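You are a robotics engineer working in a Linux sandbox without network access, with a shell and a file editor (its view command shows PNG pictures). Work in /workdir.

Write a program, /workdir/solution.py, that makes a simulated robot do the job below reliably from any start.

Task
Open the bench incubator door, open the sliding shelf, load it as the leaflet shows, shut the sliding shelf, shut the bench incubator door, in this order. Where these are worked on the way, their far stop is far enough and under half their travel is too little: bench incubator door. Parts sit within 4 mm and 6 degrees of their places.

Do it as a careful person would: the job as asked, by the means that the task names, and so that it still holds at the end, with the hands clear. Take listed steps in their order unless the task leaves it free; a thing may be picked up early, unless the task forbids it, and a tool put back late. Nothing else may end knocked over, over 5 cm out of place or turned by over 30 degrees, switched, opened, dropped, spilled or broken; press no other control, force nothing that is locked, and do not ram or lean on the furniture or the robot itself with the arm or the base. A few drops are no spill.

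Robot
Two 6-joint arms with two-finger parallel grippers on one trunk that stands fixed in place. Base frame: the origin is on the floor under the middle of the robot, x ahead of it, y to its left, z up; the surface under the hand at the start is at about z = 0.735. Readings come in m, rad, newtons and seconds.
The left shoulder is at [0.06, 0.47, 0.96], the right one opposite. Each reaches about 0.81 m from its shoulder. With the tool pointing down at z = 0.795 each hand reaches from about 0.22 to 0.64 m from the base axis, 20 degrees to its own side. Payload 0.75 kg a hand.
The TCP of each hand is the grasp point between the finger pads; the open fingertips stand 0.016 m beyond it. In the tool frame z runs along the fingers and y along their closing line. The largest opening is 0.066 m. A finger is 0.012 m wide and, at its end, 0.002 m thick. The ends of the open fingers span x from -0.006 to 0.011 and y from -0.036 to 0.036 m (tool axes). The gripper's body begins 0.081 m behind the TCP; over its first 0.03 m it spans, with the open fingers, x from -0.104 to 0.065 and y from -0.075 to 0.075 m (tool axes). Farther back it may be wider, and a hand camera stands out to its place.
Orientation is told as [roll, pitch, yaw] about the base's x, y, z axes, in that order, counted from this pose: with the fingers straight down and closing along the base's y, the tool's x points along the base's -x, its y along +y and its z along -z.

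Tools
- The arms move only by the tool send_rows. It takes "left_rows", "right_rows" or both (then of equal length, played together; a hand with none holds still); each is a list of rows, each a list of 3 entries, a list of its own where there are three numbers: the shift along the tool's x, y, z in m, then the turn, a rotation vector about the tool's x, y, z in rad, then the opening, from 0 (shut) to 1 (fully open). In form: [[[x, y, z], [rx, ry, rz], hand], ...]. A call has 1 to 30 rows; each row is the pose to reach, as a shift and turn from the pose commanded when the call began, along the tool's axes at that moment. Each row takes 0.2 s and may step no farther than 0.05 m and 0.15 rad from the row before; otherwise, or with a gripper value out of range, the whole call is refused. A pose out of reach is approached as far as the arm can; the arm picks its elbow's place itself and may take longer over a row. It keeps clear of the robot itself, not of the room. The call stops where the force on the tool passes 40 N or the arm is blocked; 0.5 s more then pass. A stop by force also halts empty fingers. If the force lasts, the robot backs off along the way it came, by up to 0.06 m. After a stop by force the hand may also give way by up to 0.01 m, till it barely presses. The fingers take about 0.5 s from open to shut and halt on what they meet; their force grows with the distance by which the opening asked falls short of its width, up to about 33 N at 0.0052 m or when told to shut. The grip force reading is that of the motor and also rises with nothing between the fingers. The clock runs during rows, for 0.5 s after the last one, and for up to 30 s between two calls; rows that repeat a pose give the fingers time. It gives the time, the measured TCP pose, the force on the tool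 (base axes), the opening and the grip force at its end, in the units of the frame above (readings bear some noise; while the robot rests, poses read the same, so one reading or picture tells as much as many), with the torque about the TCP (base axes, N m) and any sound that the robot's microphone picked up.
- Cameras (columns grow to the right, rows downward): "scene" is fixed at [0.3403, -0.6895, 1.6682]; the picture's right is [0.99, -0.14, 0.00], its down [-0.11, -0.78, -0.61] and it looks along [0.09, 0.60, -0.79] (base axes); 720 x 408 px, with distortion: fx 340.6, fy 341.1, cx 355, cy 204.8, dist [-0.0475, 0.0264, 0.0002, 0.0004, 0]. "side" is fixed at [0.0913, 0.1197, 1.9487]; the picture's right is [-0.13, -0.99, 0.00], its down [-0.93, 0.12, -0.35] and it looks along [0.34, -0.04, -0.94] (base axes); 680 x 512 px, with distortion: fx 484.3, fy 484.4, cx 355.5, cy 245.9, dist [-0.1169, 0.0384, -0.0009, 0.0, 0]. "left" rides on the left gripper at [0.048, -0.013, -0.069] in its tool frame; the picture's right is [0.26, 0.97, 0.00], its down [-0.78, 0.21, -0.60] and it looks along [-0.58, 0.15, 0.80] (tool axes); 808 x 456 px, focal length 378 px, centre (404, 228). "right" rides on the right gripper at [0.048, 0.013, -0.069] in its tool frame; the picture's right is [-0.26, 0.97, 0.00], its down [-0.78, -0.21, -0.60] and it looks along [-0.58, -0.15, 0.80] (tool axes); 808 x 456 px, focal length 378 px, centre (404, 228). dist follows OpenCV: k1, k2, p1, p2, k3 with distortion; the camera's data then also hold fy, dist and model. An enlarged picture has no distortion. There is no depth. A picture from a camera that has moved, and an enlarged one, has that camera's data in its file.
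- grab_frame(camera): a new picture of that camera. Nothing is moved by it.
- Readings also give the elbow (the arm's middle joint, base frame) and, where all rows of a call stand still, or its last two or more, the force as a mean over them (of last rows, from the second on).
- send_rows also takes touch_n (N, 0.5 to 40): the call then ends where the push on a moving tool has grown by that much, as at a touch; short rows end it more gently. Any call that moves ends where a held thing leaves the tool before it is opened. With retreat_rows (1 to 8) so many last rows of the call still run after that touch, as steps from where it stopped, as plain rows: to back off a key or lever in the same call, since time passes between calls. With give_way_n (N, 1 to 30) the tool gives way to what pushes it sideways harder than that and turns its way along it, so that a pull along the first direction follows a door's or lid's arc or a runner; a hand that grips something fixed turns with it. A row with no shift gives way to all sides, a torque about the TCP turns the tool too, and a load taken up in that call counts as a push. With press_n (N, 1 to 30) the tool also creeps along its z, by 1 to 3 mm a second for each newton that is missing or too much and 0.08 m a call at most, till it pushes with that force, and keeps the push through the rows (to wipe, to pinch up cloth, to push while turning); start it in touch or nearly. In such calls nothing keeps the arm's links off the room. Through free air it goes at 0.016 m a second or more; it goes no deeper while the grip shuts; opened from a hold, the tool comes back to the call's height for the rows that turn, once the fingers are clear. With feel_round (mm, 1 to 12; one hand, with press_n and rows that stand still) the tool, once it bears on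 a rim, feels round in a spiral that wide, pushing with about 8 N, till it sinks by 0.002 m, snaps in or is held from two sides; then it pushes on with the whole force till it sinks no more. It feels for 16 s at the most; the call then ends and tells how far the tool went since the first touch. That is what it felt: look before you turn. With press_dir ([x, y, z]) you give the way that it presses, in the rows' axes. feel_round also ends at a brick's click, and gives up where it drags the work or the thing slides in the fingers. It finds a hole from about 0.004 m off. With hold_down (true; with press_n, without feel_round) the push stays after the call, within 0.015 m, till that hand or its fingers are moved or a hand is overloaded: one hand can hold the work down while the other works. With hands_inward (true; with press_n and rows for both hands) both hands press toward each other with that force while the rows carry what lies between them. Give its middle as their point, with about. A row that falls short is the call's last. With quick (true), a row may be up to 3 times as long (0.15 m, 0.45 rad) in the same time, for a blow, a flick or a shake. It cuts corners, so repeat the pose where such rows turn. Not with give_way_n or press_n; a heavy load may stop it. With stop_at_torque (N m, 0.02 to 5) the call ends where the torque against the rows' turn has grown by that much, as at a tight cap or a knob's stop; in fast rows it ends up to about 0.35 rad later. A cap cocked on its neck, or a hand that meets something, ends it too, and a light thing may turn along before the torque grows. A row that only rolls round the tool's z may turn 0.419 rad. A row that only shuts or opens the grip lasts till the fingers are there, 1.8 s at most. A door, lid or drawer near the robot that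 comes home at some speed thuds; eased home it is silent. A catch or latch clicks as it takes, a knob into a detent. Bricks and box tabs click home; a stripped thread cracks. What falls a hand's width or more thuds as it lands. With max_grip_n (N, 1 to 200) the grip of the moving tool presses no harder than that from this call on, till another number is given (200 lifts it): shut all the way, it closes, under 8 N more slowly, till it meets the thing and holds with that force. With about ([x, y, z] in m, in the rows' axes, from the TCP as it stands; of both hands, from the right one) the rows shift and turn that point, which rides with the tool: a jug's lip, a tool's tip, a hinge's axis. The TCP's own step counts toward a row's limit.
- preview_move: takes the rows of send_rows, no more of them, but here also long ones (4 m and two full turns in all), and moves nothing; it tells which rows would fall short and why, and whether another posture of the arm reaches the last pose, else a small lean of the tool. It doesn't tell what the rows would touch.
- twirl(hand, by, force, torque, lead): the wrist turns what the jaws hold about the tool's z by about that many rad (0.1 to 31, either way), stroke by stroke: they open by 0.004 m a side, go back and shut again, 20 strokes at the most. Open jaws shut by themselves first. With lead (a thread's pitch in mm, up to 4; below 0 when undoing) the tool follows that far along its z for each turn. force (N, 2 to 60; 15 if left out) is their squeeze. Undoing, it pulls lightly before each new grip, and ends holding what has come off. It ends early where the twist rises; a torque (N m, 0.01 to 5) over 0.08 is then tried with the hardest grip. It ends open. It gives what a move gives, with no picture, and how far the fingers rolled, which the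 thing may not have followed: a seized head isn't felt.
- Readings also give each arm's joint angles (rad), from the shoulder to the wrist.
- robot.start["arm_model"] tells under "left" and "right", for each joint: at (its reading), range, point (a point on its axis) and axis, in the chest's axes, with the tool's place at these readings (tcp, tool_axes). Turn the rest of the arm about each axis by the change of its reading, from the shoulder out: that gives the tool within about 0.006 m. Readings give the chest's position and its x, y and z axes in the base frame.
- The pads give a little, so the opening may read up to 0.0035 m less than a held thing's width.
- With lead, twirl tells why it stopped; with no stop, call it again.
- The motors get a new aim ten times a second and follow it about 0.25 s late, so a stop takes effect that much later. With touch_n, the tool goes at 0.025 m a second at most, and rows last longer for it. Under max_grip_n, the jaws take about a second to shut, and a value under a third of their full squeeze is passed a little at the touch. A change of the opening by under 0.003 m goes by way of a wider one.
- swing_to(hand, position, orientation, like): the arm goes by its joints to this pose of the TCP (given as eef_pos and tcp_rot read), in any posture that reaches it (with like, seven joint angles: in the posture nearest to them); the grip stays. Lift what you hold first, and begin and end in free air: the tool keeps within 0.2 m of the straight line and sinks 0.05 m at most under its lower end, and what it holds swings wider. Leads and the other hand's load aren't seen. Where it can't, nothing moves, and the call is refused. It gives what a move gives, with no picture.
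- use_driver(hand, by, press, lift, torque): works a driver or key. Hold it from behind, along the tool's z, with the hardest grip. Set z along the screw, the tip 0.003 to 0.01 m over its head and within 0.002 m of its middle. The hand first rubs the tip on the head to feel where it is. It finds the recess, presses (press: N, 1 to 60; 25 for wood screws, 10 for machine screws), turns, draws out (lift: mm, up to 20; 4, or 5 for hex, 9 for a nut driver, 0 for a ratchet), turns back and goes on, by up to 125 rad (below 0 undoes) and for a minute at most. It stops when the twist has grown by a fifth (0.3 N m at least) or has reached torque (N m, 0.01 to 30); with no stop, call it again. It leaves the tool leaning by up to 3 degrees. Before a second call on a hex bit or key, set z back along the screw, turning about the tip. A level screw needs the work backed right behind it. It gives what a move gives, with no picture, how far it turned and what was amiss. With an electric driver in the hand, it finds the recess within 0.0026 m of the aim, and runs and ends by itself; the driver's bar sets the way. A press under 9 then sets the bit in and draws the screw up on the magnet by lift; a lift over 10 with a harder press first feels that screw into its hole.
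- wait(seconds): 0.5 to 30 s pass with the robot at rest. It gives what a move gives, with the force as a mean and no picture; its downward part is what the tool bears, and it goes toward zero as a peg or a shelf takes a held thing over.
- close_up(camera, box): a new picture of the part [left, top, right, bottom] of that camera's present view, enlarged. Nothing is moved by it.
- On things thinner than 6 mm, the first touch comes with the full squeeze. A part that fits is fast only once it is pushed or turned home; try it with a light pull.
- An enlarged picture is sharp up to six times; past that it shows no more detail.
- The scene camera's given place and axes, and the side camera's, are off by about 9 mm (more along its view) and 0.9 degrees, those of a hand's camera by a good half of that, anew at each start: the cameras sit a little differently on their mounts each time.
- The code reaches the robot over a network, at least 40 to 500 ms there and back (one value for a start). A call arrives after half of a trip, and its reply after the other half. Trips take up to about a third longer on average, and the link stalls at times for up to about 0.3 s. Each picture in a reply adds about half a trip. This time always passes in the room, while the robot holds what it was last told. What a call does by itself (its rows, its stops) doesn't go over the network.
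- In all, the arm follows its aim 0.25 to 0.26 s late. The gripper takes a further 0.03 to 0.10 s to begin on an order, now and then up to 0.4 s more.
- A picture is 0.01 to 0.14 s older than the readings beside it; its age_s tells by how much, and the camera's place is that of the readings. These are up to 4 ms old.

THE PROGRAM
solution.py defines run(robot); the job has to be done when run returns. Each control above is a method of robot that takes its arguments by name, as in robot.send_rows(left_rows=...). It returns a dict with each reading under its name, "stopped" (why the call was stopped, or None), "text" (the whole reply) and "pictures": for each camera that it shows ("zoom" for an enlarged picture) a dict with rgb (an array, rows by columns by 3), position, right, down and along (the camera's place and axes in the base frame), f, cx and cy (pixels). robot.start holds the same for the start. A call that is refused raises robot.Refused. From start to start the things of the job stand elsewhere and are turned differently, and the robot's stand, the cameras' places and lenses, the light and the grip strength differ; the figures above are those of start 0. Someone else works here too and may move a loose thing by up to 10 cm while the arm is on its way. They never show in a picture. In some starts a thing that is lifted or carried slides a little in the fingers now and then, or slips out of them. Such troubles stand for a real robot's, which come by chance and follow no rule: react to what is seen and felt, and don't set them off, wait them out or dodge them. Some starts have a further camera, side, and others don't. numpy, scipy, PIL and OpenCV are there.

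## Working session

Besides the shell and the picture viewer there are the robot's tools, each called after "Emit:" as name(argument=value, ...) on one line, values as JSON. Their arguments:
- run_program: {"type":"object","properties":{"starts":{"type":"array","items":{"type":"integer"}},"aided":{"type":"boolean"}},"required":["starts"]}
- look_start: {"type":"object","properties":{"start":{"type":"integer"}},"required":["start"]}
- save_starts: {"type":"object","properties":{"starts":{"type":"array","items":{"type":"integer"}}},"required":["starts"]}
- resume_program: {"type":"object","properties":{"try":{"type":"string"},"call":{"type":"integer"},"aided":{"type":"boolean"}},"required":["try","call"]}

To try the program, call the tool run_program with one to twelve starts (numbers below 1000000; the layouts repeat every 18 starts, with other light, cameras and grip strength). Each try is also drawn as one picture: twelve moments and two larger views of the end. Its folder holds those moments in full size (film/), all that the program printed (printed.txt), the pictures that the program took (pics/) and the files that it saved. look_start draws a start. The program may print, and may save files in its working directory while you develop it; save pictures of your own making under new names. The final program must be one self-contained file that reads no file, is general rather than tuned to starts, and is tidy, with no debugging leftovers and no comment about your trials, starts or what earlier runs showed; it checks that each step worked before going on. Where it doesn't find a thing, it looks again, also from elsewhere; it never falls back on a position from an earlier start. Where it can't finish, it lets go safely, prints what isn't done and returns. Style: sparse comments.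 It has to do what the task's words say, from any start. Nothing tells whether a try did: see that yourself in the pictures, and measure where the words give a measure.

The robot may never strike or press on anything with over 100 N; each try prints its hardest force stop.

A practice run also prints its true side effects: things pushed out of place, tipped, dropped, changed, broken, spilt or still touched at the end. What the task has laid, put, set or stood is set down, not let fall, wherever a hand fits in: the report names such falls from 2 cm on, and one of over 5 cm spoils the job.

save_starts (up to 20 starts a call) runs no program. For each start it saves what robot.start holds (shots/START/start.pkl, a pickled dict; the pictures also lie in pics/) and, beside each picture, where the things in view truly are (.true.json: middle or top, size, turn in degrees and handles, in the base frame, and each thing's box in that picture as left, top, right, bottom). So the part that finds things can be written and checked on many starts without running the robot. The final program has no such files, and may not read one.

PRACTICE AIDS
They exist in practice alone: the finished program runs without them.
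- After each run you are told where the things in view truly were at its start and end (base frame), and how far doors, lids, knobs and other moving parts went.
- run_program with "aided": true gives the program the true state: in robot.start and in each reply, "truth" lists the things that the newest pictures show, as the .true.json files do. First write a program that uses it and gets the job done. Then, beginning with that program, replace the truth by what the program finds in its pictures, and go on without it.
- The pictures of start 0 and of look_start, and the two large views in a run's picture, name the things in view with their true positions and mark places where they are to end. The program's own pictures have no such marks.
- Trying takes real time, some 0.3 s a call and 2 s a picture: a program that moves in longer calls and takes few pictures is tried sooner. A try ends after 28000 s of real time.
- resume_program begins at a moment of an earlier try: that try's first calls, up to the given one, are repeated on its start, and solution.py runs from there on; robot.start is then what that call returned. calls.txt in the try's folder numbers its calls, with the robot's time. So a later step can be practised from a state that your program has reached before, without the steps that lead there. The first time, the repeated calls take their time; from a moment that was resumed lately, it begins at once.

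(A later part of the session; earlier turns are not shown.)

```bash
cd /workdir && ls -la . src exp runs
```

```text
.:
total 88
drwxr-xr-x  9 agent agent  4096 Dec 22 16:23 .
drwxr-xr-x 22 root  root   4096 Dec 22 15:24 ..
drwxr-xr-x  2 agent agent  4096 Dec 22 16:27 exp
-rw-r--r--  1 agent agent   626 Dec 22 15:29 mont.py
drwxr-xr-x  2 agent agent  4096 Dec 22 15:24 pics
drwxr-xr-x 17 agent agent  4096 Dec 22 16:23 runs
drwxr-xr-x 20 agent agent  4096 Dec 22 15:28 shots
-rw-r--r--  1 agent agent 32968 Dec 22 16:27 solution.py
drwxr-xr-x  2 agent agent  4096 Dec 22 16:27 src
drwxr-xr-x  3 agent agent  4096 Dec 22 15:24 start0
-rw-r--r--  1 agent agent   309 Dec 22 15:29 tr.py
drwxr-xr-x  2 agent agent  4096 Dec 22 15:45 v

exp:
total 76960
drwxr-xr-x 2 agent agent     4096 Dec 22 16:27 .
drwxr-xr-x 9 agent agent     4096 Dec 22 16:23 ..
-rw-r--r-- 1 agent agent      722 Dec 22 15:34 an1.py
-rw-r--r-- 1 agent agent     2176 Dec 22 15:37 an2.py
-rw-r--r-- 1 agent agent     1170 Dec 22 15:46 an3.py
-rw-r--r-- 1 agent agent     2387 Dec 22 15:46 an4.py
-rw-r--r-- 1 agent agent     4381 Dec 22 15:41 base.py
-rw-r--r-- 1 agent agent     4508 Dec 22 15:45 cal.py
-rw-r--r-- 1 agent agent  1614413 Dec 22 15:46 cal13.pkl
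-rw-r--r-- 1 agent agent  1654925 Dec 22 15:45 cal2.pkl
-rw-r--r-- 1 agent agent  2483277 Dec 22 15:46 cal4.pkl
-rw-r--r-- 1 agent agent 11061029 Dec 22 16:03 deck.pkl
-rw-r--r-- 1 agent agent     3291 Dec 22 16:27 dv.py
-rw-r--r-- 1 agent agent     1563 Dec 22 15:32 e1.py
-rw-r--r-- 1 agent agent     2019 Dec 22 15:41 e2.py
-rw-r--r-- 1 agent agent     2534 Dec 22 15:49 e3.py
-rw-r--r-- 1 agent agent     1775 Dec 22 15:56 e4.py
-rw-r--r-- 1 agent agent     1287 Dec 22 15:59 e5.py
-rw-r--r-- 1 agent agent      556 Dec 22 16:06 e6.py
-rw-r--r-- 1 agent agent     1097 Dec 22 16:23 e7.py
-rw-r--r-- 1 agent agent     1072 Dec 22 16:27 e8.py
-rw-r--r-- 1 agent agent 39795828 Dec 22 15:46 fing.pkl
-rw-r--r-- 1 agent agent     1015 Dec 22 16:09 gm.py
-rw-r--r-- 1 agent agent 17694717 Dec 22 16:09 grip.pkl
-rw-r--r-- 1 agent agent     1296 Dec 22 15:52 head.py
-rw-r--r-- 1 agent agent      388 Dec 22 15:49 mkcal.py
-rw-r--r-- 1 agent agent      617 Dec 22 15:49 off13.pkl
-rw-r--r-- 1 agent agent      617 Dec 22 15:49 off2.pkl
-rw-r--r-- 1 agent agent      617 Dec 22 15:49 off4.pkl
-rw-r--r-- 1 agent agent     4929 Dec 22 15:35 sfm.py
-rw-r--r-- 1 agent agent  1549915 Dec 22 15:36 sfm0.pkl
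-rw-r--r-- 1 agent agent  1419443 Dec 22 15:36 sfm10.pkl
-rw-r--r-- 1 agent agent  1395627 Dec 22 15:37 sfm6.pkl
-rw-r--r-- 1 agent agent      943 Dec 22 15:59 sv.py
-rw-r--r-- 1 agent agent     1560 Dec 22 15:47 view.py

runs:
total 68
drwxr-xr-x 17 agent agent 4096 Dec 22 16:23 .
drwxr-xr-x  9 agent agent 4096 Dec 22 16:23 ..
drwxr-xr-x  4 agent agent 4096 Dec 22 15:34 004_start0
drwxr-xr-x  4 agent agent 4096 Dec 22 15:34 004_start10
drwxr-xr-x  4 agent agent 4096 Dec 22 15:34 004_start6
drwxr-xr-x  4 agent agent 4096 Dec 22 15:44 005_start13
drwxr-xr-x  4 agent agent 4096 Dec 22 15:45 005_start2
drwxr-xr-x  4 agent agent 4096 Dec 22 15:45 005_start4
drwxr-xr-x  4 agent agent 4096 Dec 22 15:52 006_start4
drwxr-xr-x  4 agent agent 4096 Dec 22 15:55 007_start4
drwxr-xr-x  4 agent agent 4096 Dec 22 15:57 008_start4
drwxr-xr-x  4 agent agent 4096 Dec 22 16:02 009_start4
drwxr-xr-x  4 agent agent 4096 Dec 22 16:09 010_start4
drwxr-xr-x  4 agent agent 4096 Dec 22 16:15 011_start4
drwxr-xr-x  4 agent agent 4096 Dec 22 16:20 012_start4
drwxr-xr-x  4 agent agent 4096 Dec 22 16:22 013_start4
drwxr-xr-x  4 agent agent 4096 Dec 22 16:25 014_start4

src:
total 48
drwxr-xr-x 2 agent agent  4096 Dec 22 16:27 .
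drwxr-xr-x 9 agent agent  4096 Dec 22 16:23 ..
-rw-r--r-- 1 agent agent 11101 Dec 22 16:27 a_arm.py
-rw-r--r-- 1 agent agent  3884 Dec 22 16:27 b_solid.py
-rw-r--r-- 1 agent agent  9092 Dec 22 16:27 c_vision.py
-rw-r--r-- 1 agent agent  6364 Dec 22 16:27 d_calib.py
-rw-r--r-- 1 agent agent  1455 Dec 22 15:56 z_dev.py
```

```bash
cd /workdir && cat src/a_arm.py
```

```text
"""Load a bench incubator as its leaflet shows, with two soft arms and their hand cameras."""
import copy
import itertools

import cv2
import numpy as np
from scipy import ndimage, sparse
from scipy.spatial.transform import Rotation

DOWN = np.diag([-1.0, 1.0, -1.0])
SPAN = 0.066
TIP = 0.0164
PAD = 0.0033
WRIST = np.array([0, 0, 0, 1, 1, 1])


class GiveUp(Exception):
    """The job cannot go on."""


class Retry(Exception):
    """A step went wrong in a way that a fresh attempt can mend."""


# ---------------------------------------------------------------- geometry

def turn(vector):
    return cv2.Rodrigues(np.asarray(vector, float).reshape(3, 1))[0]


def rotvec(matrix):
    return Rotation.from_matrix(matrix).as_rotvec()


def about(axis, angles):
    angles = np.asarray(angles, float)
    i, j = (axis + 1) % 3, (axis + 2) % 3
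    out = np.zeros(angles.shape + (3, 3))
    out[..., axis, axis] = 1
    out[..., i, i] = out[..., j, j] = np.cos(angles)
    out[..., j, i] = np.sin(angles)
    out[..., i, j] = -np.sin(angles)
    return out


def pose(rotation, place=(0, 0, 0)):
    out = np.zeros(np.shape(rotation)[:-2] + (4, 4))
    out[..., :3, :3], out[..., :3, 3], out[..., 3, 3] = rotation, place, 1
    return out


def flat(x=0.0, y=0.0, z=0.0, yaw=0.0):
    return pose(about(2, yaw), (x, y, z))


def twist(six):
    return pose(turn(six[3:]), six[:3])


def inverse(frame):
    return np.linalg.inv(frame)


def carry(frame, points):
    return np.asarray(points, float) @ frame[:3, :3].T + frame[:3, 3]


def yaw_of(frame):
    return np.arctan2(frame[1, 0], frame[0, 0])


def wrap(angle, period=2 * np.pi):
    return (angle + period / 2) % period - period / 2


def norm(vectors):
    return np.linalg.norm(vectors, axis=-1)


def unit(vectors):
    return vectors / (norm(vectors)[..., None] + 1e-12)


def between(first, last, count):
    spin = rotvec(last[:3, :3] @ first[:3, :3].T)
    return np.array([pose(turn(spin * t) @ first[:3, :3], first[:3, 3] * (1 - t) + last[:3, 3] * t)
                     for t in np.linspace(0, 1, count)])


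# ---------------------------------------------------------------- arms

class Link:
    """The robot together with its latest readings."""

    def __init__(self, robot):
        self.robot = robot
        self.readings = robot.start

    def call(self, name, **arguments):
        reply = getattr(self.robot, name)(**arguments)
        if "time_s" in reply:
            self.readings = reply
        return reply


class Arm:
    """One arm, steered in true joint angles: the readings plus the calibrated offsets."""

    def __init__(self, link, name):
        self.link, self.name = link, name
        self.side = 1 if name == "left" else -1
        start = link.robot.start
        model = start["arm_model"][name]
        points = np.array(model["point"])
        upper = points[3] - points[1]
        self.shoulder = points[1] + start["chest position"]
        self.upper, self.fore = norm(upper), norm(points[5] - points[3])
        self.hand = norm(model["tcp"] - points[5])
        self.crook = np.arccos(upper[2] / self.upper) - model["at"][1]
        self.limits = np.array(model["range"])[[0, 1, 3, 4, 5, 6]] + [0.17, -0.17]
        self.offsets = np.zeros(6)
        self.mount = self.given_mount = inverse(self.read_pose()) @ given_camera(start["pictures"][name])
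        self.ordered = None
        self.opening = SPAN
        self.heading = np.zeros(6)
        self.trim = np.zeros(6)
        self.aimed = self.q

    def frames(self, q):
        """Tool pose, a point on each joint's axis, and the axes."""
        q = np.asarray(q, float)
        waist = about(2, q[..., 0])
        fore = waist @ about(1, q[..., 1] + q[..., 2])
        rolled = fore @ about(2, q[..., 3])
        tool = rolled @ about(1, q[..., 4]) @ about(2, q[..., 5])
        elbow = self.shoulder + self.upper * (waist @ about(1, q[..., 1] + self.crook))[..., 2]
        wrist = elbow + self.fore * fore[..., 2]
        shoulder = np.broadcast_to(self.shoulder, elbow.shape)
        points = np.stack([shoulder, shoulder, elbow, wrist, wrist, wrist], -2)
        axes = np.stack([waist[..., 2], waist[..., 1], waist[..., 1],
                         fore[..., 2], rolled[..., 1], tool[..., 2]], -2)
        return pose(tool, wrist + self.hand * tool[..., 2]), points, axes

    def forward(self, q):
        return self.frames(q)[0]

    def angles(self, tool):
        tool = np.asarray(tool)
        reach = tool[..., :3, 3] - self.hand * tool[..., :3, 2] - self.shoulder
        cosine = (norm(reach) ** 2 - self.upper ** 2 - self.fore ** 2) / (2 * self.upper * self.fore)
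        bend = np.arccos(np.clip(cosine, -1, 1))
        waist = np.arctan2(reach[..., 1], reach[..., 0])
        lean = (np.arctan2(norm(reach[..., :2]), reach[..., 2])
                - np.arctan2(self.fore * np.sin(bend), self.upper + self.fore * np.cos(bend)))
        rest = np.swapaxes(about(2, waist) @ about(1, lean + bend), -1, -2) @ tool[..., :3, :3]
        return np.stack([waist, lean - self.crook, bend + self.crook,
                         np.arctan2(rest[..., 1, 2], rest[..., 0, 2]),
                         np.arccos(np.clip(rest[..., 2, 2], -1, 1)),
                         np.arctan2(rest[..., 2, 1], -rest[..., 2, 0])], -1)

    def allows(self, q):
        inside = (q > self.limits[:, 0]) & (q < self.limits[:, 1])
        return inside.all(-1) & (q[..., 2] - self.crook > 0.33) & (q[..., 4] > 0.25)

    def read_pose(self):
        readings = self.link.readings
        rotation = Rotation.from_euler("xyz", readings[self.name + "_tcp_rot"]).as_matrix() @ DOWN
        return pose(rotation, readings[self.name + "_eef_pos"])

    @property
    def q(self):
        return self.angles(self.read_pose()) + self.offsets

    @property
    def tool(self):
        return self.forward(self.q)

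    @property
    def gap(self):
        return self.link.readings[self.name + "_opening"]

    def order_for(self, q, heading):
        """The pose to command so that sag and friction leave the joints at q."""
        tool, points, axes = self.frames(q)
        weights = ((2, 7.8, (points[1] + points[2]) / 2), (3, 8.8, (points[2] + points[3]) / 2),
                   (5, 8.8, carry(tool, [-0.01, 0, -0.11])))
        torque = np.zeros(6)
        for joints, weight, place in weights:
            torque[:joints] += (axes * np.cross(place - points, [0, 0, -weight])).sum(1)[:joints]
        sag = torque * [0, 0.003, 0.0022, 0.011, 0, 0]
        friction = np.abs(torque) * [0, 0.0016, 0, 0, 0, 0] + [0.0037, 0.008, 0.009, 0.0027, 0.004, 0.0035]
        return self.forward(q - self.offsets - sag + friction * heading + self.trim)

    def resync(self):
        """Make the commanded pose known again, where the arm stands."""
        self.heading, self.trim, self.aimed = np.zeros(6), np.zeros(6), self.q
        order = self.order_for(self.q, self.heading)
        angles = Rotation.from_matrix(order[:3, :3] @ DOWN).as_euler("xyz")
        self.link.call("swing_to", hand=self.name, position=order[:3, 3].tolist(), orientation=angles.tolist())
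        self.ordered = order

    def play(self, path, **options):
        """Send one row for each set of joint angles."""
        if self.ordered is None:
            self.resync()
        orders, last = [self.ordered], self.aimed
        for q in path:
            self.heading = np.clip(self.heading + (q - last) / 0.0005, -1, 1)
            order, last = self.order_for(q, self.heading), q
            step = inverse(orders[-1]) @ order
            count = int(max(norm(step[:3, 3]) / 0.048, norm(rotvec(step[:3, :3])) / 0.145))
            orders.extend(between(orders[-1], order, count + 2)[1:])
        self.aimed = last
        for first in range(1, len(orders), 30):
            self.send(orders[first:first + 30], **options)

    def send(self, orders, **options):
        steps = inverse(self.ordered) @ np.array(orders)
        rows = [[step[:3, 3].tolist(), rotvec(step[:3, :3]).tolist(), self.opening / SPAN] for step in steps]
        reply = self.link.call("send_rows", **{self.name + "_rows": rows}, **options)
        self.ordered = None if reply["stopped"] else orders[-1]
        if reply["stopped"]:
            raise Retry(f"the {self.name} arm was stopped: {reply['stopped']}")

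    def follow(self, corners, pace=0.035, **options):
        """Go through joint angles, easing in and out; pace is the longest step of a row."""
        corners = np.vstack([self.aimed, corners])
        steps = np.diff(corners, axis=0)
        sizes = np.maximum(norm(steps * [0.5, 0.4, 0.3, 0.2, 0.2, 0]), 0.27 * np.abs(steps[:, 0] - steps[:, 5]))
        along = np.r_[0, np.cumsum(sizes + 1e-9)]
        for count in itertools.count(2):
            row = np.arange(count)
            speeds = np.minimum(pace, np.minimum(0.008 * (row + 1) ** 1.3, 0.0012 * (count - row) ** 2))
            if speeds.sum() >= along[-1]:
                break
        marks = np.cumsum(speeds) / speeds.sum() * along[-1]
        self.play(np.stack([np.interp(marks, along, joint) for joint in corners.T], 1), **options)

    def line(self, goal, pace=0.02, **options):
        self.follow(self.angles(between(self.forward(self.aimed), goal, 9)[1:]), pace, **options)

    def aim(self, goal, point):
        """Trim the wrist so that the shoulder alone takes a point of the hand to its place at goal.

        The heavy joints stick and slip, so they rest; a fading shake frees the light ones of friction.
        Returns the joint angles at which the point arrives.
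        """
        self.aimed, self.heading = self.q, np.zeros(6)
        for left in range(4, -1, -1):
            q = self.q
            for _ in range(2):
                tool, points, axes = self.frames(q)
                here = carry(tool, point)
                effect = np.c_[np.cross(axes, here - points), 0.05 * axes[:, 2]].T * [0, 1, 0, 1, 1, 1]
                error = np.r_[carry(goal, point) - here, 0.05 * rotvec(goal[:3, :3] @ tool[:3, :3].T)[2]]
                q = q + np.linalg.solve(effect.T @ effect + 1e-5 * np.eye(6), effect.T @ error)
            change = np.clip((q - self.q) * WRIST, -0.05, 0.05)
            dbg('   aim', effect @ change * 1e3, (q - self.q) * 1e3)  # DEV
            if not left or norm(effect @ change) < 0.00045:
                return q
            self.trim += self.aimed - self.q
            self.aimed = self.q + change
            self.send([self.order_for(self.aimed + WRIST * shake / 1000, self.heading)
                       for shake in (13, -13, 10, -10, 7, -6, 4, 0)])

    def grip(self, opening, **options):
        if self.ordered is None:
            self.resync()
        self.opening = float(np.clip(opening, 0, SPAN))
        self.send([self.ordered], **options)

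    def look(self):
        return Shot(self, self.link.call("grab_frame", camera=self.name)["pictures"][self.name])


def given_camera(picture):
    axes = np.stack([picture["right"], picture["down"], picture["along"]], 1)
    return pose(Rotation.from_matrix(axes).as_matrix(), picture["position"])
```

```bash
cd /workdir && cat src/b_solid.py src/c_vision.py
```

```text
# ---------------------------------------------------------------- solids

CORNERS = np.array(list(itertools.product((-1, 1), repeat=3)), float)[:, ::-1]


def block(x, y, z, frame=np.eye(4)):
    """The eight corners of a box, from its limits in mm."""
    limits = np.array([x, y, z]) / 1000
    return carry(frame, limits.mean(1) + CORNERS * np.ptp(limits, axis=1) / 2)[None]


def loft(*sections):
    """Solids between rectangles (z, x from, x to, y from, y to) in mm."""
    rings = [[(x, y, z) for y in (y0, y1) for x in (x0, x1)] for z, x0, x1, y0, y1 in sections]
    return np.array([a + b for a, b in zip(rings, rings[1:])]) / 1000


def join(*solids):
    return np.concatenate([np.zeros((0, 8, 3)), *solids])


FINGER = loft((16.4, -1.7, 8.5, 0, 2), (-52, -23, 30, 0, 25), (-75, -17, 24, 0, 25))
PALM = join(loft((-75, -20, 19, -75, 75), (-97.5, -27, 19, -75, 75)),
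            loft((-97, -38, 14, -15, 15), (-133, -42, 18, -18, 18)),
            loft((-92, -106, -80, -21, 21), (-137, -106, -30, -21, 21)),
            loft((-68, 44, 62, -25, -3), (-91, 19, 65, -26, 0)))
WRIST_LINK = block((-40, 22), (-25, 25), (-24, 67))
FOREARM = block((-27, 27), (-27, 27), (-330, 26))


def fingers(gap):
    one = FINGER + [0, gap / 2, 0]
    return join(one, one * [1, -1, 1])


def arm_solids(arm, q, gap, load=join()):
    """The solids of hand, load and forearm for each row of q."""
    tool, points, axes = arm.frames(q)
    groups = [(tool, join(fingers(gap), PALM * [1, arm.side, 1], load))]
    for along, solid in ((axes[:, 5], WRIST_LINK), (axes[:, 3], FOREARM)):
        groups.append((pose(np.stack([np.cross(axes[:, 4], along), axes[:, 4], along], -1), points[:, 5]), solid))
    return np.concatenate([solids @ np.swapaxes(frames[:, None, :3, :3], -1, -2) + frames[:, None, None, :3, 3]
                           for frames, solids in groups], 1)


def box_axes(boxes):
    edges = boxes[:, [1, 2, 4]] - boxes[:, :1]
    return boxes.mean(1), unit(edges), norm(edges) / 2


def clearance(solids, boxes, enough=0.02):
    """For each group of convex solids, its separation from the nearest box (below zero: overlap)."""
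    result = np.full(len(solids), enough)
    low, high = solids.min(2), solids.max(2)
    close = np.ones(solids.shape[:2] + (len(boxes),), bool)
    for axis in range(3):
        close &= low[..., axis, None] < boxes[..., axis].max(1) + enough
        close &= high[..., axis, None] > boxes[..., axis].min(1) - enough
    middles, axes, halves = box_axes(boxes)
    pairs = np.argwhere(close)
    for first in range(0, len(pairs), 3000):
        group, part, box = pairs[first:first + 3000].T
        local = (solids[group, part] - middles[box, None]) @ np.swapaxes(axes[box], 1, 2)
        square = (np.maximum(local.min(1), -local.max(1)) - halves[box]).max(1)
        near = square < enough
        local, half = local[near], halves[box[near]]
        edges = local[:, [1, 2, 4, 5, 6, 7]] - local[:, [0, 0, 0, 1, 2, 3]]
        faces = np.cross(edges[:, [0, 0, 0, 1, 1]], edges[:, [1, 2, 5, 2, 5]])
        ways = unit(np.concatenate([faces, np.cross(edges[:, :, None], np.eye(3)).reshape(-1, 18, 3) + 1e-8], 1))
        spans = local @ np.swapaxes(ways, 1, 2)
        apart = np.maximum(spans.min(1), -spans.max(1)) - (np.abs(ways) @ half[:, :, None])[..., 0]
        np.minimum.at(result, group[near], np.maximum(square[near], apart.max(1, initial=-1)))
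    return result


def hidden(eye, points, boxes):
    """Which points have a box between them and the eye."""
    middles, axes, halves = box_axes(boxes)
    start = np.einsum("bij,bj->bi", axes, eye - middles)[:, None]
    rays = (points - eye) @ np.swapaxes(axes, 1, 2) + 1e-12
    reach = np.abs((halves[:, None] - 0.0003) / rays)
    enter, leave = (-start / rays - reach).max(2), (-start / rays + reach).min(2)
    return ((enter < leave) & (enter > 0) & (enter < 1)).any(0)


# ---------------------------------------------------------------- pictures

class Shot:
    """A picture of a hand camera with the place it was taken from."""

    def __init__(self, arm, picture):
        self.arm, self.rgb, self.gap = arm, picture["rgb"], arm.gap
        self.focal, self.centre = picture["f"], np.array([picture["cx"], picture["cy"]]) - 0.5
        self.given = given_camera(picture)
        self.given_mount = inverse(arm.read_pose()) @ self.given
        self.locate()

    def locate(self):
        self.read = self.arm.angles(self.given @ inverse(self.arm.given_mount))
        self.tool = self.arm.forward(self.read + self.arm.offsets)
        self.camera = self.tool @ self.arm.mount
        self.eye = self.camera[:3, 3]
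        self.free = np.zeros(self.rgb.shape[:2], np.uint8)
        self.free[3:-3, 3:-3] = 1
        for finger in fingers(self.gap)[::2]:
            hull = cv2.convexHull(self.project(carry(self.tool, finger)).astype(np.int32))
            cv2.fillConvexPoly(self.free, hull, 0)
            cv2.polylines(self.free, [hull], True, 0, 9)

    def project(self, points):
        local = (points - self.eye) @ self.camera[:3, :3]
        return local[..., :2] / np.maximum(local[..., 2:], 0.002) * self.focal + self.centre

    def rays(self, pixels):
        return unit(np.c_[(pixels - self.centre) / self.focal, np.ones(len(pixels))])

    def on_level(self, pixels, height):
        rays = self.rays(pixels) @ self.camera[:3, :3].T
        return self.eye + rays * (height - self.eye[2]) / np.minimum(rays[:, 2:], -0.01)

    def shows(self, points, blockers=join()):
        pixels = np.clip(self.project(points), 0, np.array(self.free.shape[::-1]) - 1).astype(int)
        seen = self.free[pixels[:, 1], pixels[:, 0]] > 0
        seen[seen] = ~hidden(self.eye, points[seen], blockers)
        return seen

    def colours(self, pixels):
        pixels = pixels.astype(np.float32)
        return cv2.remap(self.rgb, pixels[..., 0], pixels[..., 1], cv2.INTER_LINEAR,
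                         borderMode=cv2.BORDER_REPLICATE).astype(np.float32)


def edge(first, last, one, other, rim=True, radius=0.0, step=3.0):
    """Samples along an edge (mm) between two faces: point, tangent, both normals, (rim only, rounding)."""
    first, last = np.array(first, float), np.array(last, float)
    count = max(1, round(norm(last - first) / step))
    points = first + (last - first) * (np.arange(count)[:, None] + 0.5) / count
    return np.array([[point / 1000, unit(last - first), one, other, (rim, radius / 1000, 0)] for point in points])


def prism(corners, low, high, radius=0.0, step=3.0, lid=False):
    """Edges of an upright prism. Only its silhouette counts, and with lid its whole top outline."""
    corners = np.array(corners, float)
    sides = unit(np.roll(corners, -1, 0) - corners)
    normals = np.c_[sides[:, 1], -sides[:, 0], np.zeros(len(corners))]
    mitres = (normals + np.roll(normals, 1, 0))[:, :2]
    corners = corners - 2 * radius * mitres / norm(mitres)[:, None] ** 2
    low, high, parts = low + radius, high - radius, []
    for a, b, normal, before in zip(corners, np.roll(corners, -1, 0), normals, np.roll(normals, 1, 0)):
        parts.append(edge([*a, high], [*b, high], (0, 0, 1), normal, not lid, radius, step))
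        if high > low:
            parts.append(edge([*a, low], [*b, low], (0, 0, -1), normal, True, radius, step))
            parts.append(edge([*a, low], [*a, high], normal, before, True, radius, step))
    return np.concatenate(parts)


def outline(corners, height, step=3.0):
    return prism(corners, height, height, step=step, lid=True)


def rectangle(length, width, x=0.0, y=0.0):
    return np.array([(-1, -1), (1, -1), (1, 1), (-1, 1)]) * [length / 2, width / 2] + [x, y]


def circle(radius, x=0.0, y=0.0, count=36):
    angles = np.arange(count) * 2 * np.pi / count
    return np.c_[np.cos(angles), np.sin(angles)] * radius / np.cos(np.pi / count) + [x, y]


def moved(frame, edges):
    out = edges.copy()
    out[:, :4] = edges[:, :4] @ frame[:3, :3].T
    out[:, 0] += frame[:3, 3]
    return out


def trace(edges, shots, basis, reach, blockers):
    """Contrast across each visible edge sample, and how the sample moves as the basis frame is twisted."""
    steps = np.arange(-reach - 1, reach + 2)
    profiles, effects = [np.zeros((0, 2 * reach + 1))], [np.zeros((0, 6))]
    for shot in shots:
        facing = (edges[:, 2:4] * (shot.eye - edges[:, :1])).sum(2) > 0
        seen = edges[np.where(edges[:, 4, 0] > 0, facing[:, 0] != facing[:, 1], facing.any(1))]
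        seen = seen[shot.shows(seen[:, 0], blockers)]
        sight = unit(seen[:, 0] - shot.eye)
        across = np.cross(seen[:, 1], sight)
        seen, across = seen[norm(across) > 0.3], unit(across[norm(across) > 0.3])
        if not len(seen):
            continue
        across *= np.where((across * (seen[:, 2] + seen[:, 3])).sum(1, keepdims=True) < 0, -1, 1)
        points = seen[:, 0] + across * seen[:, 4, 1:2]
        pixels = shot.project(points)
        along = unit(shot.project(points + 1e-4 * seen[:, 1]) - pixels)
        normal = along[:, ::-1] * [1, -1]
        scale = ((shot.project(points + 1e-4 * across) - pixels) * normal).sum(1, keepdims=True) / 1e-4
        line = pixels[:, None] + (normal * np.sign(scale))[:, None] * steps[:, None]
        strip = sum(shot.colours(line + along[:, None] * aside) for aside in (-2, -1, 0, 1, 2)) / 5
        profiles.append(norm(strip[:, 2:] - strip[:, :-2]))
        effects.append(np.abs(scale) * np.c_[across @ basis[:3, :3],
                                             np.cross(points - basis[:3, 3], across) @ basis[:3, :3]])
    return np.concatenate(profiles), np.concatenate(effects)


def nearest_peaks(profiles, expected, width):
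    """For each profile, the place of the clearest peak near the expected one, and its weight."""
    before, here, after = profiles[:, :-2], profiles[:, 1:-1], profiles[:, 2:]
    places = np.arange(here.shape[1]) - here.shape[1] // 2 + (after - before) / np.maximum(
        2 * (2 * here - before - after), 1e-6)
    weights = ((here >= before) & (here > after)) * here ** 2 / (here ** 2 + 12 ** 2)
    weights = weights / (1 + ((places - expected[:, None]) / width) ** 2) ** 2
    best = (np.arange(len(here)), weights.argmax(1))
    return np.where(weights[best] > 0, places[best], 0), weights[best]


class Fit:
    """The pose near a guess at which a model's edges match the pictures.

    spread gives how far off the guess may be (three shifts, three turns) in the axes of basis.
    """

    def __init__(self, edges, guess, shots, spread, blockers=join(), basis=None):
        self.frame, self.basis = guess, guess if basis is None else basis
        self.spread, self.change = np.array(spread, float) + 1e-7, np.zeros(6)
        profiles, effects = trace(moved(guess, edges), shots, self.basis, 36, blockers)
        self.count, self.support = len(effects), 0.0
        if self.count < 12:
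            return
        self.shift(self.search(profiles, effects))
        for widths in ((2.5, 2, 1.5), (1.5, 1.2, 1.2)):
            profiles, effects = trace(moved(self.frame, edges), shots, self.basis, 5, blockers)
            step, prior = np.zeros(6), np.diag(9 / self.spread ** 2)
            for width in widths:
                places, weights = nearest_peaks(profiles, effects @ step, width)
                self.firmness = effects.T * weights @ effects
                self.pull = effects.T * weights @ places
                step = np.linalg.solve(self.firmness + prior, self.pull - prior @ self.change)
            self.pull -= self.firmness @ step
            self.shift(step)
        self.count, self.support = len(weights), weights.sum() / (len(weights) + 5)

    def shift(self, step):
        after = self.basis @ twist(step)
        self.frame, self.basis = after @ inverse(self.basis) @ self.frame, after
        self.change += step

    def search(self, profiles, effects):
        random = np.random.default_rng(0)
        some = random.permutation(len(effects))[:350]
        profiles, effects = profiles[some], effects[some].astype(np.float32)
        crests = (profiles >= ndimage.maximum_filter1d(profiles, 3)) * profiles / (profiles + 30) * (profiles > 8)
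        places = np.arange(crests.shape[1])
        best = np.zeros((1, 6))
        for size, width, count in ((1, 2.5, 3000), (0.25, 1.6, 1500), (0.08, 1.0, 800)):
            smooth = np.max([np.roll(crests, k, 1) * np.exp(-(k / width) ** 2 / 2) for k in range(-6, 7)], 0)
            smooth[:, [0, -1]] = 0.15
            trials = best[np.arange(count) % len(best)] + random.uniform(-size, size, (count, 6)) * self.spread
            trials = np.vstack([best, trials]).astype(np.float32)
            index = np.clip(trials @ effects.T + (len(places) / 2), 0, places[-1]).astype(np.int32)
            scores = smooth[np.arange(len(effects)), index].mean(1)
            scores *= 1 - 0.03 * ((trials / self.spread) ** 2).mean(1)
            best = trials[np.argsort(-scores)[:12]]
        return best[0].astype(float)
```

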